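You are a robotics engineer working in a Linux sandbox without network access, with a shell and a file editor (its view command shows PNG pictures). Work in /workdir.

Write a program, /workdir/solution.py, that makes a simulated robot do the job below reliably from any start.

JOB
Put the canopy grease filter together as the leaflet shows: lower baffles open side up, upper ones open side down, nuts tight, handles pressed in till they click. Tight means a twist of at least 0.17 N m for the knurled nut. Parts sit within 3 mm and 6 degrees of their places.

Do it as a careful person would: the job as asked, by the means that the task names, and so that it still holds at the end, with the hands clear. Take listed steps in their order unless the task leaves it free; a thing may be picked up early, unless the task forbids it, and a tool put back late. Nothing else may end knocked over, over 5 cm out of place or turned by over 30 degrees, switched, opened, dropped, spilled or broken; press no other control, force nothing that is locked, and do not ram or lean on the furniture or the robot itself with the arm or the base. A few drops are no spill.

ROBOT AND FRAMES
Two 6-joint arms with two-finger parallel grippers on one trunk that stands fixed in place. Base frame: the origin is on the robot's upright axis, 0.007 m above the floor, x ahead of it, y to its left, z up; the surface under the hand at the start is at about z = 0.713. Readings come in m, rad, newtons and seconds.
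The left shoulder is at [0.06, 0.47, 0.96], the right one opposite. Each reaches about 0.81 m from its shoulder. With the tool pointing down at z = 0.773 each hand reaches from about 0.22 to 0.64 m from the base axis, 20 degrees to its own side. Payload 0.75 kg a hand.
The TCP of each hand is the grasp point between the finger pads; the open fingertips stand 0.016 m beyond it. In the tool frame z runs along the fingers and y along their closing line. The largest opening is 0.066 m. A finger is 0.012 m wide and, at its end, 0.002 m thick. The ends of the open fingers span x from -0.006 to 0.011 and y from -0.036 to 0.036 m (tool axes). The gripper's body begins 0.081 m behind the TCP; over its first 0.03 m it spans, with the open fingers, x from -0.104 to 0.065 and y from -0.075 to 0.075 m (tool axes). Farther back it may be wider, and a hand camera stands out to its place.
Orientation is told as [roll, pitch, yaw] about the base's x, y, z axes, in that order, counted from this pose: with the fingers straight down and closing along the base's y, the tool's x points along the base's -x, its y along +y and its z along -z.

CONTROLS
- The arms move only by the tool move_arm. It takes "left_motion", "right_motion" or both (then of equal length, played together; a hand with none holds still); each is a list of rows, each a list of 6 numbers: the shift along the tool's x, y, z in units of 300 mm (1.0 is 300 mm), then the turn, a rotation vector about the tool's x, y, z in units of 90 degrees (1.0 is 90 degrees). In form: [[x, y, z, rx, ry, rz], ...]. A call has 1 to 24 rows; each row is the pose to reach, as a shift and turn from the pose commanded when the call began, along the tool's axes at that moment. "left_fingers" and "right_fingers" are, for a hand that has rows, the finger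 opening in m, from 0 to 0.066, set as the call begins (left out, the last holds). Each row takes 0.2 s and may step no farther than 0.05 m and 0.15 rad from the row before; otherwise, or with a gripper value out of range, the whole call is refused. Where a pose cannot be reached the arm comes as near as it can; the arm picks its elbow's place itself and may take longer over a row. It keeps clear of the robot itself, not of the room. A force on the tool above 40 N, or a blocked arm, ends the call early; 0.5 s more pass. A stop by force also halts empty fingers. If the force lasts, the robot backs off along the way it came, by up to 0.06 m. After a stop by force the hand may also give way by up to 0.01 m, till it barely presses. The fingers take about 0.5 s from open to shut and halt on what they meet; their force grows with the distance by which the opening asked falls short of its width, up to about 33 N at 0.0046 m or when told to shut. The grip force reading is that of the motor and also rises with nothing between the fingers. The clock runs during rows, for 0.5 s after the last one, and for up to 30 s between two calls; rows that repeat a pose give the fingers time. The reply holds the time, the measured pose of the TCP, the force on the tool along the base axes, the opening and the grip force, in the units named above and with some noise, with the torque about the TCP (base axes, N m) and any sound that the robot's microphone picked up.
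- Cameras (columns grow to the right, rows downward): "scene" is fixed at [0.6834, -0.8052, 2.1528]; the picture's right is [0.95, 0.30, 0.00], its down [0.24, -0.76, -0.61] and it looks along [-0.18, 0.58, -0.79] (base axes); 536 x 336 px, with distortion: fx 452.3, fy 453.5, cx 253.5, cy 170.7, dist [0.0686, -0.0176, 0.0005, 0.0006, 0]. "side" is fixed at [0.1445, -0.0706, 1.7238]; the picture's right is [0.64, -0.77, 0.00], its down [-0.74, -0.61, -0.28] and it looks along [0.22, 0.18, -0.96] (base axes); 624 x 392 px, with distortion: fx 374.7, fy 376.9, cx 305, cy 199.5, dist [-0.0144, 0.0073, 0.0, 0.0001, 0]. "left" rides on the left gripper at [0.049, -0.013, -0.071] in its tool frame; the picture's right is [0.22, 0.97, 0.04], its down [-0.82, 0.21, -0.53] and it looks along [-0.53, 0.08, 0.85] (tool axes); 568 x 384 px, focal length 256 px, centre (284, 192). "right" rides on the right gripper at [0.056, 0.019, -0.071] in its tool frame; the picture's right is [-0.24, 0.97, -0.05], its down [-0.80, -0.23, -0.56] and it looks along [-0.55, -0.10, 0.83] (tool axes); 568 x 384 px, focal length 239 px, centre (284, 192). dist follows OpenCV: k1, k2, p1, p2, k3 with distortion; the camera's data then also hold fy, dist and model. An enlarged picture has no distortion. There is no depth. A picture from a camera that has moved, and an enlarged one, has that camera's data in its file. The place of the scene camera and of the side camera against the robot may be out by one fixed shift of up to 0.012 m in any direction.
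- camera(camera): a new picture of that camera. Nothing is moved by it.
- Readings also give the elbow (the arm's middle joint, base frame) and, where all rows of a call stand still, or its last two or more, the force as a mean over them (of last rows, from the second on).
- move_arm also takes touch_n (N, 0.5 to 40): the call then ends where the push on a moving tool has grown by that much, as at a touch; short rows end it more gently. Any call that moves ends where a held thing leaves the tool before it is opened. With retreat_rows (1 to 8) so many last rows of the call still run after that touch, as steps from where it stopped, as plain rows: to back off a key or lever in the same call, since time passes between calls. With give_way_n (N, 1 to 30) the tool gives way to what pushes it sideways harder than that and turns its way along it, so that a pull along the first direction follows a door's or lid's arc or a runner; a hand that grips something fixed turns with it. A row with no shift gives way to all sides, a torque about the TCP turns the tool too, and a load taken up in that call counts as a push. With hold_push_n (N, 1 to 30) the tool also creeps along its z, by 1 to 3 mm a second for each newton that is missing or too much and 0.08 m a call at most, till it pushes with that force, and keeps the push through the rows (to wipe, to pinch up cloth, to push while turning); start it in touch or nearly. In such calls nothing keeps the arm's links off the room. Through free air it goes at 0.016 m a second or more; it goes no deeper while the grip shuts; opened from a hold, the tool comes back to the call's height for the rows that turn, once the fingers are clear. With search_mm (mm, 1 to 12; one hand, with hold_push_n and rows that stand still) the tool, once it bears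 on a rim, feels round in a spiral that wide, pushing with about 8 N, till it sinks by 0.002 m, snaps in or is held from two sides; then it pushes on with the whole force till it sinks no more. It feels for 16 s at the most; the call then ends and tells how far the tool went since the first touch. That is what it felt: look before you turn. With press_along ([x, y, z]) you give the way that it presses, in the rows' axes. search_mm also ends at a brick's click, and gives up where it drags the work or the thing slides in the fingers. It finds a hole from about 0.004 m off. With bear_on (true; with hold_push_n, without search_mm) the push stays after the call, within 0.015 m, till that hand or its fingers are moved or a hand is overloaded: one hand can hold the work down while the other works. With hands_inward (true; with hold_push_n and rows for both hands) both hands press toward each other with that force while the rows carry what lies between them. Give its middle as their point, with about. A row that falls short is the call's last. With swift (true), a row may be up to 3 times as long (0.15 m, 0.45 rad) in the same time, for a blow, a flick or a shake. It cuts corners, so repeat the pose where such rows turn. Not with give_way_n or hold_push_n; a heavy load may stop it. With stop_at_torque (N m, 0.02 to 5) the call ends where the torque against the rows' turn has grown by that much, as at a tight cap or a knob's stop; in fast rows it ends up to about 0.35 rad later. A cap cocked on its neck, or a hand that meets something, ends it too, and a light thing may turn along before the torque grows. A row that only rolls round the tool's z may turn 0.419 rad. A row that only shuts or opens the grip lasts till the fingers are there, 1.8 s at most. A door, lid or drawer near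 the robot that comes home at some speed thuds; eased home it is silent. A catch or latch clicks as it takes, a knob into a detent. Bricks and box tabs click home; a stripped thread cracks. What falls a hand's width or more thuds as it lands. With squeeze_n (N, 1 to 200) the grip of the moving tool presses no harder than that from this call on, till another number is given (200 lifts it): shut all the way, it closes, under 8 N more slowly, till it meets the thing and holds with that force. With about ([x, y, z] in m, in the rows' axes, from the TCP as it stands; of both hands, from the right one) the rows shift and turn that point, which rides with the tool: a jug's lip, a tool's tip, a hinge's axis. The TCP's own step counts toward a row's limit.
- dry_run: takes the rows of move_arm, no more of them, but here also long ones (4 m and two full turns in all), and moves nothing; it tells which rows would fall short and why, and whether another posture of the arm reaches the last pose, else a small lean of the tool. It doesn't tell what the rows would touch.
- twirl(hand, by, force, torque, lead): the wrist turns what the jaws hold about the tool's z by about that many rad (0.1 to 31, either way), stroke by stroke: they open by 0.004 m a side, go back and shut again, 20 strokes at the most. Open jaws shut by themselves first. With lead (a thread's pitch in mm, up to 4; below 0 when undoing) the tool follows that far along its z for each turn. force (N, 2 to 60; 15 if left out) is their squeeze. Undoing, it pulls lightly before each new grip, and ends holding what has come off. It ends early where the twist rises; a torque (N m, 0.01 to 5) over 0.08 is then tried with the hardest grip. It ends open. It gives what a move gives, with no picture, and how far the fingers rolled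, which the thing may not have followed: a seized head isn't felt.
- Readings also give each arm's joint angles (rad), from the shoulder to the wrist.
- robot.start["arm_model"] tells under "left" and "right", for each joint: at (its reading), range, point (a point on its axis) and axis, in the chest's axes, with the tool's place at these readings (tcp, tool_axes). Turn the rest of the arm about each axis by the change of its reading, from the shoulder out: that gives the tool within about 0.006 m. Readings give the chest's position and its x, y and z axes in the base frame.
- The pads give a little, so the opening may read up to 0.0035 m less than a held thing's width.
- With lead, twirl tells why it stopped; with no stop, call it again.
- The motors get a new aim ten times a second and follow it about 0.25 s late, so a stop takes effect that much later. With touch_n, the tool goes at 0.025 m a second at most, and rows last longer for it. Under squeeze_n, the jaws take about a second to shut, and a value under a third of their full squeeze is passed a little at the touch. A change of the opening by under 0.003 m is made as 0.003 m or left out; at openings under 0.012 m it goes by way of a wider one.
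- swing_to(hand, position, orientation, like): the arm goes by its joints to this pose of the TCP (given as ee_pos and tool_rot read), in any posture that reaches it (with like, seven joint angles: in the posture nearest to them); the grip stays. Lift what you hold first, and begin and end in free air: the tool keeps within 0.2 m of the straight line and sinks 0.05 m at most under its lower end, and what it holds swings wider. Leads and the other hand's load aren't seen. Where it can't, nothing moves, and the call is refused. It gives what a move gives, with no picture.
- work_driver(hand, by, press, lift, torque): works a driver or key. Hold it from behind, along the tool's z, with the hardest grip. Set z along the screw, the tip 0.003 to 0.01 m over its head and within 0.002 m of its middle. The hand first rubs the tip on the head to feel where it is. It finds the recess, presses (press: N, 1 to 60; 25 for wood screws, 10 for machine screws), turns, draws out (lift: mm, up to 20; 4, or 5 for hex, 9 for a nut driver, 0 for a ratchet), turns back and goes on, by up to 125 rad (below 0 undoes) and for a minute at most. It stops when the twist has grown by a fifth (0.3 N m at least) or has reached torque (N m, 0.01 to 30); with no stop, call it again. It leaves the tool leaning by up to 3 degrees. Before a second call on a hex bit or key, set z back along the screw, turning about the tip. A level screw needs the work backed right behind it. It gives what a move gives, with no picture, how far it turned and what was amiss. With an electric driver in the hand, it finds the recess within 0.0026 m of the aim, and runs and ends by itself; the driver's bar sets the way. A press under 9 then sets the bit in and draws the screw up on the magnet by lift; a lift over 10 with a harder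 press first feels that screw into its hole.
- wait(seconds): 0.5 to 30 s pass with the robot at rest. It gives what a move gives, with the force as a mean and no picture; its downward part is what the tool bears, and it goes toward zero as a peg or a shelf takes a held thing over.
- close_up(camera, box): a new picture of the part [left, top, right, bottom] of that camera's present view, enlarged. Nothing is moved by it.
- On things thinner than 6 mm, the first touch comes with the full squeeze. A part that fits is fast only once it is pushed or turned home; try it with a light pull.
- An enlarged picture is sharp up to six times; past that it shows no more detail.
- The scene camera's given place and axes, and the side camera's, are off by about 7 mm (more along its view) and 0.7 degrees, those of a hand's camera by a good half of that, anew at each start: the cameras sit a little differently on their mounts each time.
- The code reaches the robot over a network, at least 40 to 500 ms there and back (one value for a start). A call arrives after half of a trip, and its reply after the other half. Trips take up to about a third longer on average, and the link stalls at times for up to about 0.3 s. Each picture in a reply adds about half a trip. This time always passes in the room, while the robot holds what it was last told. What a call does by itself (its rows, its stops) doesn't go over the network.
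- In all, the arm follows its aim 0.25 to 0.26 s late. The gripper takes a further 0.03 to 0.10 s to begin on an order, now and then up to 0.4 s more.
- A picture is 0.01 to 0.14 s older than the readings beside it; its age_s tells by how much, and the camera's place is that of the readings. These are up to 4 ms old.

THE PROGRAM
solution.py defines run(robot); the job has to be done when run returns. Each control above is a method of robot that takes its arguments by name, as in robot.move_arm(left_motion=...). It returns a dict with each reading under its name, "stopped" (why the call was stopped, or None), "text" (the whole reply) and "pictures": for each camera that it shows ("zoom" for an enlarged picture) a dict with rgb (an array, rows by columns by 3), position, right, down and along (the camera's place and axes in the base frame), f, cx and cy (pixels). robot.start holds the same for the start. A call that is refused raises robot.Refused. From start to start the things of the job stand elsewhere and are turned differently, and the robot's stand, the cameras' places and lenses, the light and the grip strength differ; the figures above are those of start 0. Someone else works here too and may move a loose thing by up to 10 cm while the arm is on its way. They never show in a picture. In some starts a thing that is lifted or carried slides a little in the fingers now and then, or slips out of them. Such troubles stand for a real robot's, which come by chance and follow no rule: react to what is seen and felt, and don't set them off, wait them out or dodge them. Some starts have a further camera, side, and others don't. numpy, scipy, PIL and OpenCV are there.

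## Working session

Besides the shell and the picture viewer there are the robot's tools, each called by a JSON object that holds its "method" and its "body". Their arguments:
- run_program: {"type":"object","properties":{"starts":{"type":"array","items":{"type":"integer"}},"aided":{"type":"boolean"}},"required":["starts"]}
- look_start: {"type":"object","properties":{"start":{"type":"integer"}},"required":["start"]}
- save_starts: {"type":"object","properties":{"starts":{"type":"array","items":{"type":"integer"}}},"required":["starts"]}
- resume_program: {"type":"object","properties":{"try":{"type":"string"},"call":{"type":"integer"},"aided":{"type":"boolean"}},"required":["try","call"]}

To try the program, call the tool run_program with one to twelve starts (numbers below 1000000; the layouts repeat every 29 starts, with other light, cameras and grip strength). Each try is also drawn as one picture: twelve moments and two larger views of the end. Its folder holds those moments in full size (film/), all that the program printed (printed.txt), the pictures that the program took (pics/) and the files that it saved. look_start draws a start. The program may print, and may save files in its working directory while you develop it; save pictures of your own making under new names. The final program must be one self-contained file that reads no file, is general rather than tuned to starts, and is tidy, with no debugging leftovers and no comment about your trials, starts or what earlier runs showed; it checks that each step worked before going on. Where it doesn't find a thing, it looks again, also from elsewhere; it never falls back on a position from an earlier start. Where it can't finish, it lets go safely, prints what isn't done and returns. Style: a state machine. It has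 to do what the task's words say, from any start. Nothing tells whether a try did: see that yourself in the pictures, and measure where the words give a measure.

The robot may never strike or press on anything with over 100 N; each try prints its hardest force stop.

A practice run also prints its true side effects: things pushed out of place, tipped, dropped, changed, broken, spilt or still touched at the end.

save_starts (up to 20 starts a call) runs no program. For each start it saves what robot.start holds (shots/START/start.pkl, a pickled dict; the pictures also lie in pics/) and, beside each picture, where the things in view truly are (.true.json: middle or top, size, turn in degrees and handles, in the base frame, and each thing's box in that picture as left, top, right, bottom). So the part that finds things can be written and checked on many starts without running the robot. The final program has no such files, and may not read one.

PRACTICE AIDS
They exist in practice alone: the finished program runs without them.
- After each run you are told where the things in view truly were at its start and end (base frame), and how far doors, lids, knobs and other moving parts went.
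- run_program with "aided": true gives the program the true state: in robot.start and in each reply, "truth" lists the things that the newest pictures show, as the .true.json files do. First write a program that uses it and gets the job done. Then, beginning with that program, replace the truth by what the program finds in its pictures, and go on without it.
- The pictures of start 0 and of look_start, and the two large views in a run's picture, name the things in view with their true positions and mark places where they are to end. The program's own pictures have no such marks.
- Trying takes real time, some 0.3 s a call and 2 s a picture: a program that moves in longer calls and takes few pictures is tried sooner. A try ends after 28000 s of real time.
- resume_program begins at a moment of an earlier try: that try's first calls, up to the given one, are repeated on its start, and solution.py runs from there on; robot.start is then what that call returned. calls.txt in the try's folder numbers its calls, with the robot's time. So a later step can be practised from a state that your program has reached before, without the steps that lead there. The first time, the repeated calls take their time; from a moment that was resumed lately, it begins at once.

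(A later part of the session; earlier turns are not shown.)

```bash
cd /workdir && cat src/85_fit.py
```

```text
# ---------------------------------------------------------------------------
# Fitting one part into the frame.
# ---------------------------------------------------------------------------

FULL_ROLL = 2.8
THREAD_PITCH = 1 * MM
TIGHT = 0.17
SLIGHT_DOUBT = spread([0.6, 0.6, 0.4], [0.1, 0.1, 0.25])


class Fitter(Handler):
    def sees_frame(self, view, guide=None, doubt=spread([2.5, 2.5, 0.7], [0.2, 0.2, 0.9])):
        """Finds where the assembly stands as seen from this view, and most exactly the guide in it; tells if it shows."""
        table, before = self.table, self.table.frame.pose
        unknown = Unknown(table.assembly, doubt)
        share, count = locate([view], table.assembly, unknown, table.parts, 500)
        fine = Unknown(table.assembly, spread(0.5, [0.1, 0.1, 0.2]))
        fit([view], [guide or table.frame], [fine], table.bodies, (2, 1, 0.7))
        print('frame', round(share, 2), count, unknown.total / SC, fine.total / SC, np.array(agreement([view], [guide or table.frame], table.bodies)))  #dev
        if share > 0.36 and count > 60:
            return True
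        table.set_frame(before)
        return False

    def check_frame(self, view, **options):
        if not self.sees_frame(view, **options):
            raise Trouble("the frame is not where it was")

    def look_round(self, points, views, count, arms=None):
        """Adds views of these points from other sides, and makes all agree on where the assembly stands."""
        frame, relative = self.table.frame, []
        for k in range(count):
            if k == len(views):
                views.append(self.look_at(points, arms=arms, heights=(0.1, 0.16), earlier=views))
            self.table.set_frame(frame.pose)
            self.check_frame(views[k])
            relative.append(inv(frame.pose) @ views[k].pose)
        self.table.set_frame(frame.pose)
        for view, place in zip(views, relative):
            view.pose = frame.pose @ place
        return views

    def find_perch(self, part, seat, step, views):
        """Finds which of the ways in which a long part may lie over this seat the views bear out best, and how well."""
        frame, bodies = self.table.frame, [*self.table.assembly, part]
        for view in views:
            locate([view], bodies, Unknown(view, spread([2.5, 2.5, 1], [0.3, 0.3, 0.9]), part.middle), self.table.parts, 500)
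        cameras, results = [view.pose for view in views], []
        seated, *others = frame.pose @ perches(step, seat)
        others.sort(key=lambda place: -likeness(views, Body(part.kind, place), self.table.assembly, 2.0))
        for part.pose in [seated, *others[:6]]:
            for view, camera in zip(views, cameras):
                view.pose = camera
            unknowns = [Unknown(part, spread([0.6, 0.6, 0.2], [1, 0.05, 0.2], part.pose[:3, :3]))]
            fit(views, bodies, unknowns + [Unknown(view, spread(1, 0.4), part.middle) for view in views], (), (2.5, 1.5, 1), 7.0)
            share = agreement(views, [part], bodies)[0]
            results.append((share + 2 * agreement(views, self.table.assembly, bodies)[0], share, part.pose))
        print('perch', np.array([r[0] for r in results]) - results[0][0])  #dev
        _, share, part.pose = max(results, key=lambda result: result[0])
        return share

    def lies_in_seat(self, part, seat, step, views):
        """Finds how a part lies that should be in this seat; tells whether it is."""
        part.pose = self.table.frame.pose @ seat
        if part.kind in ("nut", "handle"):
            doubt = spread([0.8, 0.5, 2], [0.5, 0.5, 0.1] if part.kind == "nut" else [2, 0.7, 0.2], part.pose[:3, :3])
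            share, _ = locate(views, [part], Unknown(part, doubt), self.table.bodies, 500)
        else:
            share = self.find_perch(part, seat, step, views)
        print('inspect', part.kind, round(share, 2), 0, self.misfit(part, seat).ravel() / MM, round(part.pose[2, 1] / DEG, 1))  #dev
        return share > (0.36 if part.kind == "nut" else 0.48) and self.has_entered(part, seat, step)

    def has_entered(self, part, seat, step):
        misfit = self.misfit(part, seat)
        return norm(misfit[:, :2]).max() < 3 * MM and misfit[:, 2].max() < step.allowance and part.pose[2, 2] * seat[2, 2] > 0.98

    def misfit(self, part, seat):
        """For each end of a part, how far it is from its seat, along the frame's axes."""
        ends = np.outer(SIDES, [part.shape.high[0] * (part.kind != "nut"), 0, 0])
        return apply(inv(self.table.frame.pose) @ part.pose, ends) - apply(seat, ends)

    def look_past(self, arm, place, targets):
        """Goes to the pose nearest to this one from which the load hides none of one of these groups of points."""
        shifts = grid((-0.13, -0.13), (0.13, 0.13), 0, 0.015)
        lens = copy.copy(arm.lens)
        lens.pose, lens.free = place @ arm.mount, arm.unmasked(arm.lens, arm.opening)
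        back = arm.grasp @ inv(place)
        points = targets - shifts[:, None, None]
        seen = lens.shows(lens.project(points), 25)
        seen &= ~arm.load.shape.hides(apply(back, points.reshape(-1, 3)), apply(back, lens.pose[:3, 3])).reshape(seen.shape)
        cost = (20 * (1 - seen.mean(2)) + 30 * norm(points - lens.pose[:3, 3]).mean(2)).min(1) + 20 * norm(shifts)
        cost += self.effort(arm, pose(shifts) @ place, arm.load, 8 * MM)
        cost[self.table.room(apply(inv(back), arm.load.shape.corners) + shifts[:, None]).min(1) < 10 * MM] = np.inf
        self.travel(arm, shifted(place, shifts[cost.argmin()] * np.isfinite(cost.min())))
        DEV['tag'] = 'past'  #dev
        return arm.look()

    def line_up(self, arm, **options):
        """Finds the load and the assembly in one picture."""
        DEV['tag'] = 'over'  #dev
        view = arm.look()
        self.check_load(arm, view)
        self.check_frame(view, **options)

    def height_over(self, arm, seat):
        """Looks how far over the seat the higher end of the load is."""
        print('lower', DEV['settle'], self.misfit(arm.load, seat).ravel() / MM, arm.push)  #dev
        DEV['tag'] = 'in'  #dev
        self.check_load(arm, arm.look())
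        print('   in', self.misfit(arm.load, seat).ravel() / MM)  #dev
        return self.misfit(arm.load, seat)[:, 2].max()

    def lay_baffle(self, arm, seat, step):
        """Dips one end of the baffle between its guides, shoves it against the wall and lowers the other.
        If that lands on the far wall the next shove is longer; if on a guide, the frame has turned, and it is shorter."""
        part, frame = arm.load, self.table.frame
        half, low, bottom = part.shape.high[0], step.entry / 4, apply(seat, part.shape.corners)[:, 2].min()
        slope, shove = (step.entry + 7 * MM - low) / (2 * half), 3 * MM

        def way(end):
            hinge = pose([end * half, 0, bottom])
            stages = [(-5 * MM, step.entry + 13 * MM, slope), (-5 * MM, step.entry + 5 * MM, slope), (-5 * MM, low, slope),
                      (shove - MM, low, slope), (shove, low, 0), (0, step.release, 0)]
            moves = [pose([end * ahead, 0, height], rot_y(end * tilt)) for ahead, height, tilt in stages]
            return frame.pose @ hinge @ moves @ inv(hinge) @ seat @ arm.grasp

        end = min(SIDES, key=lambda end: self.effort(arm, way(end)[3:4], part, 0)[0])
        self.travel(arm, way(end)[0])
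        for _ in range(4):
            self.line_up(arm)
            above, ready, *rest = way(end)
            arm.move(ready, pace=0.006, rest=1)
            arm.settle(ready, (1.5, 1.5), apply(inv(arm.pose), part.core[[0, -1]]))
            arm.move(*rest, pace=0.003, rest=1)
            height = self.height_over(arm, seat)
            if height < step.release + 5 * MM:
                return
            shove += 1.5 * MM if abs(bottom + height - WALL * MM) < 4 * MM else -2.5 * MM
            arm.move(raised(arm.pose, step.entry), above, pace=0.008, rest=1)
        raise Trouble("the baffle does not go in")

    def find_holes(self, arm, seat, step):
        """Bears down lightly and, if need be, stirs; tells whether both ends have gone on."""
        frame = self.table.frame
        touch = frame.pose @ raised(seat, step.entry - MM) @ arm.grasp
        arm.touch_down(touch, 5 * MM)
        for radius in (0, 2 * MM, 3.2 * MM, 4.5 * MM):
            if radius:
                arm.stir(touch, radius, 5 * MM)
            if self.height_over(arm, seat) < step.entry - 2.5 * MM:
                return True
            misfit = self.misfit(arm.load, seat)
            if np.ptp(misfit[:, 2]) > 10 * MM:
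                break
            touch = shifted(touch, -frame.pose[:3, :2] @ np.clip(0.5 * misfit[:, :2].mean(0), -MM, MM))
        return False

    def sink(self, arm, seat, step):
        """Takes the load down the studs and tells whether both ends came along.
        If it catches on the way, it is jiggled between loose fingers."""
        frame = self.table.frame
        for height in np.arange(step.release, step.entry - 9 * MM, 7 * MM)[::-1]:
            place = frame.pose @ raised(seat, height) @ arm.grasp
            arm.move(place, pace=0.004, rest=1)
            print('sink', self.misfit(arm.load, seat).ravel() / MM, arm.push)  #dev
            reached = self.misfit(arm.load, seat)[:, 2].mean()
            highest = self.height_over(arm, seat)
            if highest > step.entry - 4 * MM:
                return False
            if reached > height + 5 * MM or arm.push > BEARING:
                break
        place = raised(place, max(reached, step.release) - height)
        arm.move(place, rest=3, fingers=arm.opening + 3.5 * MM)
        if max(reached, highest - MM) > 2 * step.release:
            for radius in (3.5, 4.5, 5.5):
                arm.stir(place, radius * MM)
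        return True

    def thread_on(self, arm, seat, step):
        """Lowers a comb or strip over its two studs."""
        frame, part = self.table.frame, arm.load
        studs = np.array([[(end * STUD_Y + x, y, step.entry / MM) for x in (-12, 12) for y in (-12, 0, 12)] for end in SIDES]) * MM
        for _ in range(4):
            self.table.set_frame(frame.pose)
            above = frame.pose @ raised(seat, step.entry + 16 * MM) @ arm.grasp
            self.check_frame(self.look_past(arm, above, apply(frame.pose @ seat, studs)))
            arm.move(*self.route(arm, frame.pose @ raised(seat, step.entry + 12 * MM) @ arm.grasp), rest=1)
            self.line_up(arm, doubt=SLIGHT_DOUBT)
            if self.find_holes(arm, seat, step) and self.sink(arm, seat, step):
                return
            arm.rise(step.entry + 10 * MM - self.misfit(part, seat)[:, 2].min())
            if arm.leeway(frame.pose @ raised(seat, step.release) @ arm.grasp) < 0:
                break
        raise Trouble(f"the {part.kind} does not go on")

    def find_pins(self, arm, seat, strip):
        """Finds the held handle from its own hand's picture and the idle hand's, which shows pins and holes."""
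        table, handle = self.table, arm.load
        fingers = Body("fingers", arm.pose, finger_shape(arm.opening, FINGER))
        DEV['tag'] = 'pins'  #dev
        own = arm.look()
        seen = self.sees_frame(own, strip)
        field = np.array(list(itertools.product((-70, 0, 70), (-40, 0, 40), (-20, 45)))) * MM
        side = self.watch(self.other(arm), apply(table.frame.pose @ seat, field))
        share, _ = locate([side], table.assembly, Unknown(side, spread(6, 0.5), handle.middle), [handle, fingers])
        print('  side', round(share, 2), _)  #dev
        if share < 0.4 and not seen:
            raise Trouble("the frame is not where it was")
        if share < 0.4:
            return self.check_load(arm, own)
        fit([side], [strip], [Unknown(side, spread(0.5, 0.1), handle.middle)], [*table.bodies, fingers], (2, 1, 0.7))
        results = []
        for scale in (0.25, 1, 2):
            handle.pose = arm.pose @ inv(arm.grasp)
            unknown = Unknown(handle, scale ** 2 * spread([2.5, 0.8, 2.5], [6, 6, 1.5], arm.pose[:3, :3]), arm.tip)
            results.append((locate([own, side], [handle], unknown, [strip, fingers], 3000, 3)[0], handle.pose))
            if results[-1][0] > 0.78 - 0.1 * scale:
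                break
        share, place = max(results, key=lambda result: result[0])
        if share < 0.4:
            return self.check_load(arm, own)
        print('  pins', np.array([r[0] for r in results]), step_between(np.eye(4), arm.grasp @ inv(arm.pose) @ place) / SC, (apply(inv(table.frame.pose @ seat) @ place, np.array([[-35, 0, -6.6], [35, 0, -6.6]]) * MM) / MM - [[-35, 0, 0], [35, 0, 0]]).ravel())  #dev
        handle.pose, arm.grasp = place, inv(place) @ arm.pose

    def set_handle(self, arm, seat, step):
        """Sets the pins down on the strip and stirs, corrected each time by what they missed their holes by, till they go in."""
        frame, fitted, handle = self.table.frame, self.table.fitted, arm.load
        strip = min((body for body in fitted if body.kind == "strip"), key=lambda body: norm((fitted[body] - seat)[:3, 3]))
        self.travel(arm, frame.pose @ raised(seat, step.entry + 12 * MM) @ arm.grasp)
        self.find_pins(arm, seat, strip)
        drift = np.zeros(6)
        for attempt, stirring in itertools.product(range(6), (False, True)):
            scatter = attempt * RANDOM.normal(size=6) * [0.1 * MM, 0.1 * MM, 0, 0, 0, 0.15 * DEG]
            touch = frame.pose @ stepped(raised(seat, step.entry), scatter - drift) @ arm.grasp
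            if arm.leeway(touch) < 0:
                break
            if stirring:
                arm.stir(touch, 2.5 * MM, 9 * MM)
            else:
                arm.touch_down(touch, 5 * MM)
            self.find_pins(arm, seat, strip)
            misfit = self.misfit(handle, seat)
            depth = step.entry - misfit[:, 2].max() + (0.3 + 0.15 * attempt if stirring else -1) * MM
            if min(depth, 2.5 * MM) > max(norm(misfit[:, :2]).max(), 0.7 * MM):
                return
            drift += np.clip(step_between(seat, inv(frame.pose) @ handle.pose), -0.03, 0.03) * [0.4, 0.4, 0, 0, 0, 0.5]
            drift[:2] = np.clip(drift[:2], -2.5 * MM, 2.5 * MM)
        raise Trouble("the handle's pins don't find their holes")

    def start_nut(self, arm, seat, step):
        """Sets the nut on its stud, turns it, and tries with a light pull whether the thread has taken."""
        frame, nut = self.table.frame, arm.load

        def over(height):
            tool = pose(apply(frame.pose, seat[:3, 3]), DOWN)
            tool = tool @ pose(rotation=rot_z(-FULL_ROLL - arm.inverse(tool)[5]))
            return shifted(tool, height * UP - tool[:3, :3] @ inv(arm.grasp)[:3, 3])

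        self.travel(arm, over(step.entry + 24 * MM))
        for _ in range(4):
            DEV['tag'] = 'over'  #dev
            self.check_frame(arm.look())
            view = arm.look(apply(frame.pose, seat[:3, 3]) + 20 * MM * UP, 2.0)
            self.check_load(arm, view)
            self.check_frame(view, doubt=spread(0.4, 0.1))
            if not centred(arm.grasp[None])[0]:
                raise Rethink("the nut sits askew in the fingers")
            arm.touch_down(over(step.entry), 4.5 * MM)
            print('on', DEV['settle'], self.misfit(nut, seat)[0] / MM, arm.push)  #dev
            arm.roll(2 * FULL_ROLL)
            print('rolled', self.misfit(nut, seat)[0] / MM)  #dev
            at_rest = arm.pose
            arm.move(arm.dipped(at_rest, -8 * MM), pace=0.004, rest=1)
            print('pulled', self.misfit(nut, seat)[0] / MM, arm.push)  #dev
            DEV['tag'] = 'in'  #dev
            view = arm.look(nut.middle, 1.5)
            self.check_load(arm, view)
            self.check_frame(view)
            print('seen', self.misfit(nut, seat)[0] / MM)  #dev
            *aside, height = self.misfit(nut, seat)[0]
            if norm(aside) < 5 * MM and height < step.allowance:
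                return arm.move(at_rest)
            arm.roll(-FULL_ROLL - 0.1 - arm.joints[5])
            arm.move(raised(arm.pose, 10 * MM), over(step.entry + 24 * MM), pace=0.005, rest=1)
        raise Trouble("the nut does not take the thread")

    def regrip_nut(self, arm, nut, seat, aside=0.0):
        """Opens the hand, turns it back and takes the nut again, so far aside of the tool's axis."""
        frame = self.table.frame
        arm.move(raised(arm.pose, MM), rest=1, fingers=34 * MM)
        arm.roll(-FULL_ROLL - arm.joints[5])
        DEV['tag'] = 'nut'  #dev
        view = arm.look(nut.middle, 1.5)
        self.check_frame(view, doubt=spread([1.5, 1.5, 0.4], [0.1, 0.1, 0.7]))
        stud = apply(frame.pose, seat[:3, 3])[:2]
        nut.pose = pose([*stud, nut.pose[2, 3]])
        unknown = Unknown(nut, spread(1.2, 0.1))
        share, _ = locate([view], [nut], unknown, tries=500)
        sight = nut.middle - view.pose[:3, 3]
        nut.pose = shifted(nut.pose, 0.6 * sight * ((stud - nut.pose[:2, 3]) @ sight[:2]) / (sight[:2] @ sight[:2]))
        print('nut', round(share, 2), unknown.total[:3] / MM, self.misfit(nut, seat)[0] / MM)  #dev
        if share < 0.4:
            raise Trouble("the nut is not on its stud")
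        place = pose(nut.pose[:3, 3] + (TIP[2] + 4.5 * MM) * UP, levelled(arm.pose[:3, :3])) @ pose([-aside, 0, 0])
        arm.settle(place, (1, 1.2), tries=3)
        arm.move(rest=1, fingers=0)
        if abs(arm.opening - 22 * MM) > 2.5 * MM:
            raise Trouble("the nut is not between the fingers")

    def pull_tight(self, arm, friction):
        """Turns on in small steps; tells whether the twist has risen well past what is asked."""
        twists = []
        while arm.joints[5] < FULL_ROLL + 0.1 and len(twists) < 20:
            arm.roll(0.035)
            twists.append(arm.twist - friction)
            if np.greater(twists, 1.55 * TIGHT).sum() > 1 or np.greater(twists, 1.2 * TIGHT).sum() > 5:
                print('tight', np.array(twists), friction, arm.opening)  #dev
                return True
        print('loose', np.array(twists), friction)  #dev
        return False

    def tighten(self, arm, nut, seat):
        """Runs the nut down stroke by stroke, slowly toward the end, and pulls it tight in the middle of the pads."""
        arm.load, frictions = None, []
        for _ in range(16):
            self.regrip_nut(arm, nut, seat)
            turns_left = self.misfit(nut, seat)[0, 2] / THREAD_PITCH
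            arm.roll(0.2)
            frictions.append(arm.twist)
            friction = np.clip(np.median(frictions), 0.05, 0.15)
            if arm.twist > friction + 0.1 or arm.roll(2 * FULL_ROLL - 0.2, 0.4 if turns_left > 1.2 else 0.12, stop_at_torque=0.1):
                self.regrip_nut(arm, nut, seat, 0.8 * TIP[0])
                if self.pull_tight(arm, friction):
                    loosen_test(self, arm, nut, seat, friction)  #dev
                    if min(turns_left, self.misfit(nut, seat)[0, 2] / THREAD_PITCH) > 3:
                        raise Trouble("the nut binds before it is down")
                    return
            else:
                nut.pose = raised(nut.pose, -0.8 * THREAD_PITCH)
        raise Trouble("the nut does not come tight")

    def press(self, arm):
        """Presses down harder and harder till something snaps in; tells whether it did."""
        start = place = arm.pose
        while not arm.load.clicked:
            if arm.push > 33 or start[2, 3] - place[2, 3] > 40 * MM:
                arm.move(start, pace=0.006)
                return False
            place = shifted(place, (start - arm.pose)[:3, 3] * [0.7, 0.7, 0] - 2.5 * MM * UP)
            arm.move(place, pace=0.002, rest=1)
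            st(arm, arm.load.clicked)  #dev
        arm.move(raised(arm.pose, -4 * MM), pace=0.006)
        return arm.load.clicked

    def click_in(self, arm, seat, step):
        for _ in range(3):
            if self.press(arm):
                return
            self.lift(arm)
            self.set_handle(arm, seat, step)
        raise Trouble("the handle does not click")
```

```bash
cd /workdir && cat src/90_job.py src/30_parts.py
```

```text
# ---------------------------------------------------------------------------
# The job, as a state machine. Each state is a method that returns the next.
# ---------------------------------------------------------------------------

MOST_SETBACKS, MOST_MOVES = 12, 40


def facing(part, step):
    """1 if a part lies as the step wants it, 0 on its side, -1 the other way up."""
    return face_up(part) @ step.seats[0][2, :3]


def needs_turning(part, step):
    return facing(part, step) < (0 if part.kind == "handle" else 1)


class Job(Fitter):
    def __init__(self, robot):
        super().__init__(robot)
        self.step = self.arm = self.part = self.seat = None
        self.setbacks = self.moves = 0

    def free_seats(self, step):
        return np.array([seat for seat in step.seats
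                         if all(norm(seat[:3, 3] - taken[:3, 3]) > 3 * MM for taken in self.table.fitted.values())])

    def goals(self, step):
        """The poses in the frame at which a part of this step may be let go."""
        return pose(step.release * UP) @ turned_seats(step.kind, self.free_seats(step))

    def entered_seat(self, part):
        """The free seat in which a part lies, or into which it only has to be turned or pressed."""
        seats = turned_seats(part.kind, self.free_seats(self.step)) if self.step and part.kind == self.step.kind else []
        return next((seat for seat in seats if self.has_entered(part, seat, self.step)), None)

    def wanted(self):
        """The loose parts that the present step can use; of the baffles, those that need the least turning."""
        parts = self.table.of_kind(self.step.kind)
        if self.step.kind != "baffle":
            return parts
        best = max([facing(part, self.step) for part in parts] + [0 if self.table.missing("baffle") else -1])
        return [part for part in parts if facing(part, self.step) == best]

    def onward(self, arm, part, grasps):
        """For each grasp, what it costs to go on with the part: to turn it over, or to bring it to a seat."""
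        step = next((step for step in STEPS if step.kind == part.kind and len(self.free_seats(step))), None)
        if step is None:
            return np.zeros(len(grasps))
        if needs_turning(part, step):
            return np.where(tilts(part, grasps, step.seats[0][2, :3]).any(1), 0, np.inf)
        return self.seat_efforts(arm, part, grasps, self.goals(step)).min(0)

    def prepare(self):
        self.find_frame()
        self.calibrate()
        self.survey()
        return self.choose

    def choose(self):
        table = self.table
        table.set_frame(table.frame.pose)
        self.step = next((step for step in STEPS if len(self.free_seats(step))), None)
        self.moves += 1
        if self.moves > MOST_MOVES:
            return self.finish
        if self.step is None:
            return self.verify
        for part in table.parts:
            if self.entered_seat(part) is not None:
                self.part, self.seat = part, self.entered_seat(part)
                return self.regrip if part.kind in ("nut", "handle") else self.inspect
        parts = self.wanted()
        strays = [part for part in table.parts if table.beside_frame(part.core).min() < 0]
        if strays and not set(strays) & set(parts):
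            self.part = min(strays, key=lambda part: part.kind != "block")
            return self.clear
        if self.step.kind in ("comb", "strip") and self.moves < 5:
            for self.part in table.of_kind("nut"):
                if self.cramped(self.part) and np.isfinite(self.best_grasp(self.part)[0]):
                    return self.clear
        if self.step.kind == "nut" and not any(self.can_turn(arm, table.frame.pose @ self.goals(self.step)).any() for arm in self.arms):
            return self.pull_frame
        parts = [part for part in parts if part in strays] or parts
        if not parts:
            raise Trouble(f"there is no part left for the {self.step.name}")
        costs = np.array([np.inf if self.piled_on(part) else self.best_grasp(part, self.onward)[0] for part in parts])
        hardest_first = self.step.kind in ("nut", "handle")
        self.part = parts[np.where(np.isfinite(costs), -costs if hardest_first else costs, 100 + RANDOM.random(len(parts))).argmin()]
        return self.fetch if np.isfinite(costs.min()) else self.make_room

    def make_room(self):
        """Frees a part that no hand can take: drags it, or moves what is in the way."""
        blocked = self.part
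        for self.part in self.piled_on(blocked) + [blocked] + self.obstacles(blocked):
            if not self.piled_on(self.part) and np.isfinite(self.best_grasp(self.part)[0]):
                return self.clear
            cost, *how = self.best_drag(self.part)
            print('== drag', self.part.kind, self.part.middle[:2], cost)  #dev
            if np.isfinite(cost):
                self.drag(self.part, *how)
                return self.review
        self.part = blocked
        self.misses.append(blocked.pose)
        raise (Rethink if len(self.misses) <= 4 else Trouble)(f"no hand can get at the {blocked.kind}")

    def clear(self):
        cost, arm, grasp = self.best_grasp(self.part, self.aside_efforts)
        print('== clear', self.part.kind, cost)  #dev
        if self.piled_on(self.part) or not np.isfinite(cost):
            return self.make_room
        self.take(arm, self.part, grasp)
        self.lift(arm)
        self.put_down(arm, self.best_spot(arm, self.onward))
        return self.review if self.part.kind == "handle" else self.choose

    def pull_frame(self):
        table = self.table
        arm, baffle, grasp, shift, in_the_way = self.best_pull(self.free_seats(self.step))
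        print('== pull', arm.name, shift / MM, [p.kind for p in in_the_way])  #dev
        if in_the_way:
            self.part = min(in_the_way, key=lambda part: part.kind != "block")
            return self.clear
        self.part = table.frame
        self.check_frame(self.hover(arm, baffle.pose @ grasp))
        self.grip(arm, baffle, grasp)
        start = arm.pose
        arm.move(shifted(start, shift - MM * UP), pace=0.006, rest=1)
        table.set_frame(arm.pose @ inv(start) @ table.frame.pose)
        self.let_go(arm)
        self.check_frame(self.look_at(table.frame.skin, arms=[arm]), doubt=spread([3, 3, 0.7], [0.2, 0.2, 3]))
        return self.choose

    def fetch(self):
        cost, self.arm, grasp = self.best_grasp(self.part, self.onward)
        print('== fetch', self.step.name, round(cost, 2), self.arm.name, self.part.middle[:2], apply(grasp, TIP) / MM, grasp[:3, 2])  #dev
        self.take(self.arm, self.part, grasp)
        self.lift(self.arm)
        return self.turn_over if needs_turning(self.part, self.step) else self.bring

    def change_grip(self):
        """Puts the part down where it can be taken in a better way."""
        self.changes.append(self.arm)
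        self.put_down(self.arm, self.best_spot(self.arm, self.onward))
        return self.choose

    def turn_over(self):
        tilt = tilts(self.part, self.arm.grasp[None], self.step.seats[0][2, :3])[0]
        print('== turn', face_up(self.part), tilt)  #dev
        if not tilt.any():
            return self.change_grip
        self.put_down(self.arm, self.best_spot(self.arm, up=tilt))
        return self.review

    def bring(self):
        arm, step, goals = self.arm, self.step, self.goals(self.step)
        places = self.table.frame.pose @ goals
        cost = self.seat_efforts(arm, arm.load, arm.grasp[None], goals)[:, 0]
        cost += 0.1 * np.abs(arm.inverse(places @ arm.grasp) - arm.joints).max(1)
        cost += 3 * norm(places[:, :3, 3] - arm.tip) if step.kind == "nut" else -0.5 * norm(places[:, :3, 3] - arm.shoulder)
        if not np.isfinite(cost.min()):
            return self.change_grip
        self.seat = raised(goals[cost.argmin()], -step.release)
        ways = {"baffle": self.lay_baffle, "nut": self.start_nut, "handle": self.set_handle}
        ways.get(step.kind, self.thread_on)(arm, self.seat, step)
        if step.kind == "nut" or step.kind == "handle" and can_press(arm.grasp):
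            return self.fasten
        self.let_go(arm)
        return self.inspect

    def inspect(self):
        """Looks from three sides how the part lies that was let go in the frame."""
        DEV['tag'] = 'inspect'  #dev
        views = self.look_round(self.part.skin, [], 3, self.arm and [self.arm])
        if not self.lies_in_seat(self.part, self.seat, self.step, views):
            raise Trouble(f"the {self.part.kind} does not lie in its seat")
        return self.regrip if self.part.kind == "handle" else self.tick_off

    def regrip(self):
        """Takes hold of a nut or handle that stands in its seat but isn't fast yet."""
        part = self.part
        cost, self.arm, grasp = self.best_grasp(part)
        if not np.isfinite(cost):
            raise Trouble(f"the {part.kind} can't be reached in its seat")
        self.take(self.arm, part, grasp)
        return self.fasten

    def fasten(self):
        if self.part.kind == "nut":
            self.tighten(self.arm, self.part, self.seat)
        else:
            self.click_in(self.arm, self.seat, self.step)
        self.let_go(self.arm)
        if self.part.kind == "handle" and not self.part.clicked:
            raise Trouble("the handle has popped out again")
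        return self.tick_off

    def tick_off(self):
        self.table.parts.remove(self.part)
        self.table.fitted[self.part] = self.seat
        self.setbacks = self.moves = 0
        self.misses, self.changes = [], []
        return self.choose

    def verify(self):
        """Looks whether all nuts and handles are still in their seats; any that isn't is done again."""
        table = self.table
        DEV['tag'] = 'verify'  #dev
        views = self.look_round(table.frame.skin, [], 5)
        for step in STEPS[-2:]:
            for part, seat in list(table.fitted.items()):
                if part.kind == step.kind and not self.lies_in_seat(part, seat, step, views):
                    del table.fitted[part]
                    table.parts.append(part)
                    self.step, self.part = step, part
                    raise Trouble(f"a {part.kind} is not in its seat")
        return self.finish

    def after(self, trouble):
        """The state to go on with when a step has not worked."""
        print(f"Setback: {trouble}")
        if isinstance(trouble, Rethink):
            return self.change_grip if self.arm and self.arm.load else self.choose
        self.setbacks += 1
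        if self.setbacks > MOST_SETBACKS + 3:
            return self.report
        return self.free_hands if self.table.area is not None or self.setbacks > 3 else self.prepare

    def free_hands(self):
        for arm in self.arms:
            if arm.load and self.entered_seat(arm.load) is None:
                arm.rise(15 * MM)
                try:
                    spot = self.best_spot(arm)
                except Trouble:
                    self.unload(arm)
                else:
                    self.put_down(arm, spot)
            elif arm.tip[2] < self.table.level + 0.1:
                self.let_go(arm)
        return self.review if self.setbacks <= MOST_SETBACKS and self.table.area is not None else self.finish

    def guesses(self):
        """Where a part may be without having fallen: where it was left, in a free seat, or on its way into one."""
        step = self.step or STEPS[0]
        guesses = [Body(step.kind, self.table.frame.pose @ place) for seat in self.free_seats(step) for place in perches(step, seat)]
        return guesses + [Body(self.part.kind, self.part.pose)] if self.part else guesses

    def review(self):
        """Looks anew at how things lie, round the last part worked on and then ever farther out."""
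        table, views, part = self.table, [], self.part or self.table.frame
        if part in table.parts:
            table.parts.remove(part)
        points = grid(WORK_LOW + [0.015, 0.04], WORK_HIGH - 0.04, table.level + 0.02, 0.03)
        points = points[table.room(points) > 0]
        apart = norm((points[:, None] - part.skin)[..., :2]).min(1)
        DEV['tag'] = 'review'  #dev
        for stage, reach in enumerate((0.05, 0.13, 0.25, 1, 1)):
            near = points[apart < apart.min() + reach]
            self.sweep(views, near, self.arms, 5 + int(5 * reach), 2.5)
            print('review', reach, len(views))  #dev
            table.update(views, near.min(0)[:2] - 0.06, near.max(0)[:2] + 0.06, self.guesses(), 0.07 * (reach < 1))
            if not any(map(table.missing, KIT)) and stage >= self.setbacks // 3:
                break
        self.check_faces(views)
        return self.choose

    def finish(self):
        for arm in self.arms:
            self.park(arm)
        return self.report

    def report(self):
        undone = [f"{len(self.free_seats(step))} of the {step.name}" for step in STEPS if len(self.free_seats(step))]
        print("Not done: " + ", ".join(undone) if undone else "The filter is put together.")


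# ---------------------------------------------------------------------------
# The kit, in mm. Each part has its origin under its middle and its length
# along x; the frame has its baffles along x.
# ---------------------------------------------------------------------------

SIDES = (-1, 1)
PITCH = 48
WALL = 27.7
STUD_X, STUD_Y, STUD_TOP = 85, 125, 50.5
PIN_X = 35
COLLAR = 7.7


def frame_shape():
    main, details, rows = [], [], []
    for a in SIDES:
        main += [box((a * 100, a * 97), (-142, 142), (0, WALL)), box((-100, 100), (a * 142, a * 139), (0, WALL)),
                 box((a * 73, a * 100), (-142, 142), (0, 2)), box((-100, 100), (a * 118, a * 142), (0, 2))]
        main += [cylinder(a * STUD_X, b * STUD_Y, 3, (16, STUD_TOP - 1)) for b in SIDES]
        details += [cylinder(a * STUD_X, b * STUD_Y, 6.1, (2, 16)) for b in SIDES]
        details += [Prism(tooth((k - 2.5) * PITCH, 16.4, 2, 15.2, 2), *sorted((a * 76, a * 94)), axis=0)
                    for k in range(6)]
        rows.append(box((a * 76, a * 94), (-130, 130), (0, 15.2)))
    return Shape(main + details, bulk=main + rows)


def baffle_shape():
    wall = np.array([(13.9, 0.3), (14.75, 0.3), (15, 14), (13.9, 14)])
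    return Shape([box((-96.2, 96.2), (-13.9, 13.9), (0.3, 1.1))] + [Prism(wall[::a] * [a, 1], -96.2, 96.2, axis=0) for a in SIDES])


def comb_shape():
    teeth = [Prism(tooth((k - 2) * PITCH, 16.4, 4, 17.6, 2)[::-1, ::-1], -9, 9, axis=1) for k in range(5)]
    sleeves = [cylinder(a * STUD_Y, 0, 7.8, (4, 18), 16) for a in SIDES]
    return Shape([box((-137, 137), (-9, 9), (0, 4)), *teeth, *sleeves],
                 [hole(a * STUD_Y, 0, 4.1, 18) for a in SIDES])


def strip_shape():
    return Shape([box((-137, 137), (-9, 9), (0, 8))],
                 [hole(a * x, 0, radius, 8) for a in SIDES for x, radius in ((STUD_Y, 3.75), (PIN_X, 3.5))])


def nut_shape():
    head = Prism(circle(0, 0, 11.5, 24), 3.7, 13.5, smooth=True, taper=circle(0, 0, 10.85, 24))
    shoulder = Prism(circle(0, 0, COLLAR, 24), 3, 3.7, smooth=True, taper=circle(0, 0, 11.5, 24))
    return Shape([head, shoulder, cylinder(0, 0, COLLAR, (0, 3), 24)],
                 [hole(0, 0, 3.15, 13.5), hole(0, 0, 3, 0, -1)], 0.8 * MM)


def handle_shape():
    section, end = chamfered((-5.6, 5.6), (16.4, 28), 2.2), chamfered((-3.7, 3.7), (18.3, 26.1), 1.1)
    bar = [Prism(section, -39.4, 39.4, 0), Prism(section, 39.4, 41.3, 0, taper=end), Prism(end, -41.3, -39.4, 0, taper=section)]
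    posts = [Prism(chamfered((a * PIN_X - 5.8, a * PIN_X + 5.8), (-5.6, 5.6), 0.9), 0.9, 19) for a in SIDES]
    pins = [cylinder(a * PIN_X, 0, 2.8, (-5.8, 0.9)) for a in SIDES]
    points = [Prism(circle(a * PIN_X, 0, 2, 12), -6.6, -5.8, taper=circle(a * PIN_X, 0, 2.8, 12)) for a in SIDES]
    return Shape(bar + posts + pins + points, spacing=MM, rounded=True, bulk=bar + posts + pins)


def block_shape():
    return Shape([box((-50, 50), (-30, 30), (0, 10))], [hole(a * PIN_X, b * 18, 4, 10) for a in SIDES for b in SIDES])


def finger_shape(opening, sections):
    """Both fingers in the tool's axes; a section gives z, the ends in x, and the faces in y."""
    def outline(section, side):
        _, x0, x1, *faces = section
        y0, y1 = sorted(side * (y + opening / 2 / MM) for y in faces)
        return [(x0, y0), (x1, y0), (x1, y1), (x0, y1)]

    return Shape([Prism(outline(back, side), back[0], front[0], taper=outline(front, side))
                  for side in SIDES for front, back in zip(sections, sections[1:])], spacing=0.7 * MM, rounded=True)


FINGER = [(16, -1.5, 8.45, -0.08, 1.6), (-30, -17.75, 17.3, 4.4, 22.4), (-43, -22.5, 22, 5.5, 28),
          (-52, -26, 29, 6, 30), (-81, -36, 29, 7, 36)]

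SHAPES = {"frame": frame_shape(), "baffle": baffle_shape(), "comb": comb_shape(), "strip": strip_shape(),
          "nut": nut_shape(), "handle": handle_shape(), "block": block_shape()}

UPSIDE_DOWN = pose([0, 0, 14 * MM], rot_x(np.pi))


def seat_at(x, y, z, degrees=0):
    return pose(np.array([x, y, z]) * MM, rot_z(degrees * DEG))


# The leaflet's steps. Over its seat, a part meets its guides at the entry height, is held down to the
# release height, and counts as being in when it is seen below the last height.
Step = collections.namedtuple("Step", "name kind seats entry release allowance")
STEPS = [Step(name, kind, seats, *np.multiply(heights, MM)) for name, kind, seats, heights in (
    ("lower baffles", "baffle", [seat_at(0, k * PITCH, 3) for k in range(-2, 3)], (25, 1, 7)),
    ("combs", "comb", [seat_at(a * STUD_X, 0, 17, 90) for a in SIDES], (34, 5, 5)),
    ("upper baffles", "baffle", [seat_at(0, (k + 0.5) * PITCH, 21) @ UPSIDE_DOWN for k in range(-2, 2)], (14, 0, 4.5)),
    ("clamp strips", "strip", [seat_at(a * STUD_X, 0, 35, 90) for a in SIDES], (16, 1, 3.5)),
    ("nuts", "nut", [seat_at(a * STUD_X, b * STUD_Y, 44) for a in SIDES for b in SIDES], (7.5, 7, 10.5)),
    ("handles", "handle", [seat_at(a * STUD_X, 0, 43, 90) for a in SIDES], (6.5, 2.5, 5)))]
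```

```bash
cd /workdir && cat src/60_arm.py
```

```text
# ---------------------------------------------------------------------------
# The arms. Poses are those of the true tool: the joint readings corrected by
# offsets that are found from pictures at the start.
# ---------------------------------------------------------------------------

UPPER_ARM, ELBOW_SET, FOREARM, HAND = np.hypot(0.3, 0.06), np.arctan2(0.06, 0.3), 0.3, 0.1997
FLANGE = np.array([[0, 0, 1.0], [0, 1, 0], [-1, 0, 0]])
DOWN = np.diag([-1.0, 1.0, -1.0])
TIP = np.array([3.5, 0, 16]) * MM
JOINT_LOW = np.array([-2.0, -1.2, 0.36, -2.0, 0.15, -2.98])
JOINT_HIGH = np.array([2.0, 1.23, 2.9, 2.0, 2.15, 2.98])
WIDE_OPEN = 66 * MM
BEARING = 9
TO_AND_FRO = np.array([np.sin(k * 8 * np.pi / 23) * rot_z(k * np.pi / 23)[:, 0] for k in range(1, 24)])


class Trouble(Exception):
    """A step did not work; the state machine decides how to go on."""


class Rethink(Trouble):
    """A closer look has shown that the plan doesn't fit; nothing has been touched."""


def hand_points():
    """Points on the surface of the shut hand, and for each the way it goes as the fingers open."""
    points = []
    for z in (16, 13, 9, 4, -2, -9, -17, -26, -37, -50, -65):
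        x0, x1, inner, outer = (np.interp(-z, -np.array(FINGER)[:, 0], column) for column in np.array(FINGER).T[1:])
        section = [(x, outer) for x in np.linspace(x0, x1, 3 if z > 5 else 5)] + [(x0, inner), (x1, inner)] * (z < 10)
        points += [(x, side * y, z, side) for x, y in section for side in SIDES]
    points += [(x, y, -81, 0) for x in (-45, -20, 5, 30) for y in (-75, -50, 50, 75)]
    points += [(x, y, z, 0) for y in (-25, 0, 25) for x, z in ((-60, -81), (-82, -83), (-104, -85), (-125, -135))]
    points += [(x, y, z, 0) for y in (-35, 0, 35) for x, z in ((40, -72), (68, -60), (75, -90))]
    points += [(x, side * y, z, 0) for side in SIDES for x in (-45, 32) for y, z in ((75, -111), (60, -145), (50, -180), (50, -215))]
    points = np.array(points)
    return points[:, :3] * MM, np.outer(points[:, 3], [0, 0.5, 0])


HULL, HULL_OPENING = hand_points()


class Arm:
    def __init__(self, robot, name):
        self.robot, self.name = robot, name
        self.shoulder = SHOULDER * [1, 1 if name == "left" else -1, 1]
        self.offsets = np.zeros(6)
        self.load = self.last_load = self.grasp = None
        self.read(robot.start)
        self.rebase()
        self.lens = View(robot.start["pictures"][name])
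        self.lens.pose = self.told_mount = self.mount = inv(self.pose) @ self.lens.pose
        self.masks = {}

    def forward(self, joints):
        waist, shoulder, elbow, a, b, c = np.transpose(joints)
        rotation = rot_z(waist) @ rot_y(shoulder + elbow - np.pi / 2)
        wrist = (self.shoulder + UPPER_ARM * (rot_z(waist) @ rot_y(shoulder + ELBOW_SET))[..., 2]
                 + FOREARM * rotation[..., 0])
        rotation = rotation @ rot_x(a) @ rot_y(b) @ rot_x(c) @ FLANGE
        return pose(wrist + HAND * rotation[..., 2], rotation)

    def inverse(self, places):
        """Joint angles for one pose or many; beyond reach the arm is stretched toward it."""
        wrist = places[..., :3, 3] - HAND * places[..., :3, 2] - self.shoulder
        waist = np.arctan2(wrist[..., 1], wrist[..., 0])
        span = np.clip(norm(wrist), 0.05, UPPER_ARM + FOREARM - 1e-9)
        shoulder = (np.arctan2(norm(wrist[..., :2]), wrist[..., 2]) - ELBOW_SET
                    - np.arccos((UPPER_ARM ** 2 + span ** 2 - FOREARM ** 2) / (2 * UPPER_ARM * span)))
        elbow = ELBOW_SET + np.arccos((span ** 2 - UPPER_ARM ** 2 - FOREARM ** 2) / (2 * UPPER_ARM * FOREARM))
        m = (rot_z(waist) @ rot_y(shoulder + elbow - np.pi / 2)).swapaxes(-1, -2) @ places[..., :3, :3] @ FLANGE.T
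        return np.stack([waist, shoulder, elbow, np.arctan2(m[..., 1, 0], -m[..., 2, 0]),
                         np.arccos(np.clip(m[..., 0, 0], -1, 1)), np.arctan2(m[..., 0, 1], m[..., 0, 2])], -1)

    def leeway(self, places):
        """How far (rad) the joint nearest to its limit stays from it; below zero out of reach."""
        joints = self.inverse(places)
        return np.minimum(joints - JOINT_LOW, JOINT_HIGH - joints).min(-1)

    def jacobian(self, joints):
        here = self.forward(joints)
        return np.array([step_between(here, self.forward(joints + 1e-4 * axis)) for axis in np.eye(6)]).T / 1e-4

    def read(self, reply):
        rotation = Rotation.from_euler("xyz", reply[self.name + "_tool_rot"]).as_matrix() @ DOWN
        self.note(pose(reply[self.name + "_ee_pos"], rotation))
        self.opening = reply[self.name + "_grip_width"]
        self.push, self.twist = reply[self.name + "_ft_force"][2], reply[self.name + "_wrist_torque"][2]
        self.last_load = self.load or self.last_load
        for sound in re.findall("snap|click|pop", str(reply.get("heard"))) if self.last_load else ():
            self.last_load.clicked = sound != "pop"
        self.reply = reply  #dev

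    def note(self, told):
        self.readings = self.inverse(told)
        if self.load:
            self.load.move_to(self.pose @ inv(self.grasp))

    @property
    def joints(self):
        return self.readings + self.offsets

    @property
    def pose(self):
        return self.forward(self.joints)

    @property
    def tip(self):
        return apply(self.pose, TIP)

    def line(self, start, end, pace):
        """Joint angles row by row: the tool goes straight, turns as its joints allow, and keeps a load level.
        Where the wrist would have to flip for that, the joints simply turn evenly."""
        first, last = self.forward(start), self.forward(end)
        points = apply(inv(self.grasp), self.load.shape.corners) if self.load else [TIP]
        count = int(max(norm(apply(last, points) - apply(first, points)).max() / pace, np.abs(end - start).max() / 0.25)) + 1
        for _ in range(3):
            share = np.linspace(0, 1, count + 1)[:, None]
            even = start + share * (end - start)
            rotations = self.forward(even)[:, :3, :3]
            if self.load:
                up = unit(first[2, :3] + share * (last[2, :3] - first[2, :3]))
                rotations = righting((rotations @ up[..., None])[..., 0]) @ rotations
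            path = self.inverse(pose(first[:3, 3] + share * (last[:3, 3] - first[:3, 3]), rotations))
            path = np.clip(even + wrap(path - even), np.minimum(JOINT_LOW, start), np.maximum(JOINT_HIGH, start))
            if np.abs(np.diff(path, axis=0)).max() > 1.5:
                return list(even[1:])
            steepest = norm(turn_vector(rotations[1:] @ rotations[:-1].swapaxes(1, 2))).max() / 0.13
            if steepest < 1:
                break
            count = int(count * min(steepest, 4)) + 1
        return list(path[1:])

    def path(self, targets, pace=0.04):
        path = [self.sought + self.offsets]
        for target in targets:
            path += self.line(path[-1], np.clip(self.inverse(target), JOINT_LOW, JOINT_HIGH), pace)
        return path

    def slack(self, joints):
        """How far each joint sags, and how far to either side of that friction holds it."""
        reach = norm((self.forward(joints)[:3, 3] - self.shoulder)[:2])
        return np.array([[0, 64 * reach - 16, 0, 0, 0, 0], [2.5, 3 + 33 * reach, 5, 2.5, 2.5, 3]]) / 1000

    def aim(self, joints):
        """The pose to command so that the joints come to rest at these angles."""
        sag, play = self.slack(joints)
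        return self.forward(joints - self.offsets - sag + self.trend * play)

    def rebase(self):
        """Takes note that the commanded pose is the measured one, as it is after a stop."""
        sag, play = self.slack(self.joints)
        self.sought, self.trend = self.readings, np.clip(sag / play, -1, 1)

    def send(self, steps, **options):
        """Makes one call; tells why it was stopped, if it was."""
        rows = (np.array(steps) / np.repeat([0.3, np.pi / 2], 3)).tolist()
        reply = self.robot.move_arm(**{self.name + "_motion": rows}, **options)
        self.read(reply)
        short = re.findall(r"short by ([\d.]+) m and ([\d.]+) rad", reply["text"])
        stopped = reply["stopped"] or any(float(way) > 0.015 or float(angle) > 0.1 for way, angle in short) and "fell short"
        if stopped:
            self.rebase()
            if "left the tool" in stopped and self.load:
                kind, self.load = self.load.kind, None
                raise Trouble(f"the {kind} has slipped out of the fingers")
        return stopped

    def move(self, *targets, pace=0.04, rest=0, fingers=None, **options):
        """Goes through the poses in straight lines, by so many metres a row."""
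        path = self.path(targets, pace)
        path += path[-1:] * rest
        aims = [self.aim(path[0])]
        for before, joints in zip(path, path[1:]):
            self.trend = np.clip(self.trend + (joints - before) / 0.0015, -1, 1)
            step = step_between(aims[-1], self.aim(joints))
            count = int(max(norm(step[:3]) / 0.049, norm(step[3:]) / 0.148)) + 1
            aims += [stepped(aims[-1], step * (k + 1) / count) for k in range(count)]
        if fingers is not None:
            options[self.name + "_fingers"] = float(np.clip(fingers, 0, WIDE_OPEN))
        for k in range(0, len(aims) - 1, 24):
            stopped = self.send([step_between(np.eye(4), inv(aims[k]) @ aim) for aim in aims[k + 1:k + 25]], **options)
            if stopped:
                raise Trouble(f"the {self.name} arm {stopped}")
        self.sought = path[-1] - self.offsets

    def roll(self, angle, pace=0.4, **options):
        """Turns the tool about its own axis, by so many rad a row; tells whether that was stopped."""
        calls = int(abs(angle) / pace / 24) + 1
        step = angle / calls * np.eye(6)[5]
        for _ in range(calls):
            self.sought = self.sought + step
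            if self.send(np.linspace(0, step, int(abs(step[5]) / pace) + 2)[1:], **options):
                return True
        return False

    def rise(self, height, way=UP, **options):
        target = shifted(self.pose, height * way)
        self.move(target, pace=0.01, rest=1, **options)
        self.settle(target, (8, 5), tries=3)

    def miss(self, target, points):
        """By how much the worst of some points of the tool is off: sideways, and in height."""
        error = apply(self.pose, points) - apply(target, points)
        return np.array([norm(error[:, :2]).max(), abs(error[:, 2].mean())])

    def catch_up(self, gain):
        """Lets the next move make up for this share of what the joints are off by."""
        self.sought = self.sought + gain * (self.readings - self.sought)

    def settle(self, target, within, points=(TIP,), tries=6):
        """Corrects till the points are within so many mm of their places, sideways and in height."""
        for attempt in range(tries):
            DEV['settle'] = (attempt, self.miss(target, points) / MM)  #dev
            if (self.miss(target, points) < np.multiply(within, MM) * (1 + 0.1 * attempt)).all() or self.push > BEARING:
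                return
            self.catch_up(max(0.85 / (1 + 0.6 * attempt), 0.35))
            self.move(target, rest=1)

    def dipped(self, places, depth):
        """The poses so much lower by a turn of the shoulder alone, which bears down without skidding."""
        joints = self.inverse(places)
        joints[..., 1] += depth / norm((places[..., :3, 3] - self.shoulder)[..., :2])
        return self.forward(joints)

    def touch_down(self, place, depth):
        """Comes down exactly onto this pose, and bears on it as if to go so much deeper."""
        shoulder = np.arange(6) == 1
        for gain, shoulder_gain in ((0.8, 0), (0.5, 0), (0.35, 1)):
            self.move(self.dipped(place, -5.5 * MM), pace=0.006, rest=1)
            DEV['settle'] = (self.readings - self.sought) * 1000  #dev
            self.catch_up(np.where(shoulder, shoulder_gain, gain))
        self.move(self.dipped(place, depth), pace=0.003, rest=1)

    def stir(self, place, radius, depth=0.0):
        """Goes to and fro through this pose in all level directions, bearing down as if to go so much deeper."""
        self.move(*self.dipped(pose(radius * TO_AND_FRO) @ place, depth), rest=1)

    def unmasked(self, view, opening):
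        """The pixels of one of this hand's views that the fingers leave free."""
        key = (round(opening / MM), view.focal, *view.centre, self.mount.round(3).tobytes())
        if key not in self.masks:
            grid = np.stack(np.meshgrid(*[np.arange(1.5, n, 4) for n in view.size]), -1)
            rays = np.c_[((grid - view.centre) / view.focal).reshape(-1, 2), np.ones(grid.size // 2)]
            hidden = finger_shape(opening, FINGER).hides(apply(self.mount, 0.3 * rays), self.mount[:3, 3])
            hidden = cv2.resize(np.float32(hidden.reshape(grid.shape[:2])), tuple(view.size))
            self.masks = dict([*self.masks.items()][-10:])
            self.masks[key] = cv2.erode(np.uint8(hidden < 0.2), np.ones((5, 5), np.uint8))
        return self.masks[key]

    def look(self, point=None, zoom=1.0):
        """A new picture from this hand's camera, enlarged round a point."""
        middle = self.lens.size / 2 if point is None else self.lens.project(
            apply(self.told_mount @ inv(self.pose @ self.mount), point))
        view = close_up(self.robot, self.name, self.lens.size, middle, zoom)
        self.note(view.pose @ inv(self.told_mount))
        view.pose, view.free = self.pose @ self.mount, self.unmasked(view, self.opening)
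        view.arm, view.readings = self, self.readings
        return view

    def find_mount(self):
        """Finds where the camera sits from its picture of the open fingers; tells whether that worked."""
        views = [self.look(), self.look(self.tip, 2.0)]
        fingers = [Body("fingers", np.eye(4), finger_shape(self.opening, FINGER[:2]))]
        for view in views:
            view.pose, view.free = self.told_mount, np.ones_like(view.free)
        share, _ = locate(views, fingers, Unknown(views, spread(6, 0.35)), tries=6000, keep=3)
        if share < 0.66:
            print(self.name, "mount", share)  #dev
            return False
        self.mount = views[0].pose
        self.lens.free = self.unmasked(self.lens, WIDE_OPEN)
        return True


def close_up(robot, camera, size, middle, zoom):
    half = size / zoom / 2
    middle = np.clip(middle, half, size - half)
    corners = [int(round(x)) for x in (*(middle - half), *(middle + half))]
    return View(robot.close_up(camera=camera, box=corners)["pictures"]["zoom"])


class Calibration:
    """Kalman filter over the frame's pose, both arms' joint offsets and their cameras' mounts."""

    def __init__(self, arms, frame):
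        self.arms, self.frame = arms, frame
        joints = np.diag((np.array([0.7, 0.7, 0.7, 2.5, 1.5, 3.0]) * DEG) ** 2)
        self.covariance = block_diag(spread([15, 15, 10], [0.02, 0.02, 2]), *[joints, spread(0.3, 0.3)] * 2)

    def take_in(self, view):
        """Learns from one hand camera's view of the frame, if that shows it well."""
        arm = view.arm
        tool = arm.forward(view.readings + arm.offsets)
        view.pose = tool @ arm.mount
        first = 6 + 12 * self.arms.index(arm)
        slopes = np.zeros((6, 30))
        slopes[:, :6] = -lever(tool[:3, 3] - self.frame.pose[:3, 3])
        slopes[:, first:first + 6] = arm.jacobian(view.readings + arm.offsets)
        slopes[:, first + 6:first + 12] = np.kron(np.eye(2), tool[:3, :3]) @ lever(-TIP)
        unknown = Unknown(view, slopes @ self.covariance @ slopes.T + spread(0.6, 0.2), tool[:3, 3])
        share, count = locate([view], [self.frame], unknown)
        if share < .65: print(arm.name, "cal", round(share, 2), count, unknown.total / SC)  #dev
        if share < 0.55 or count < 200:
            return False
        gain = self.covariance @ slopes.T @ np.linalg.inv(unknown.prior)
        self.covariance = self.covariance - gain @ (unknown.prior - unknown.covariance) @ gain.T
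        steps = (gain @ unknown.total).reshape(5, 6)
        self.frame.pose = stepped(self.frame.pose, steps[0])
        for arm, offsets, mount in zip(self.arms, steps[1::2], steps[2::2]):
            arm.offsets = arm.offsets + offsets
            arm.mount = stepped(pose(TIP), mount) @ pose(-TIP) @ arm.mount
        return True
```

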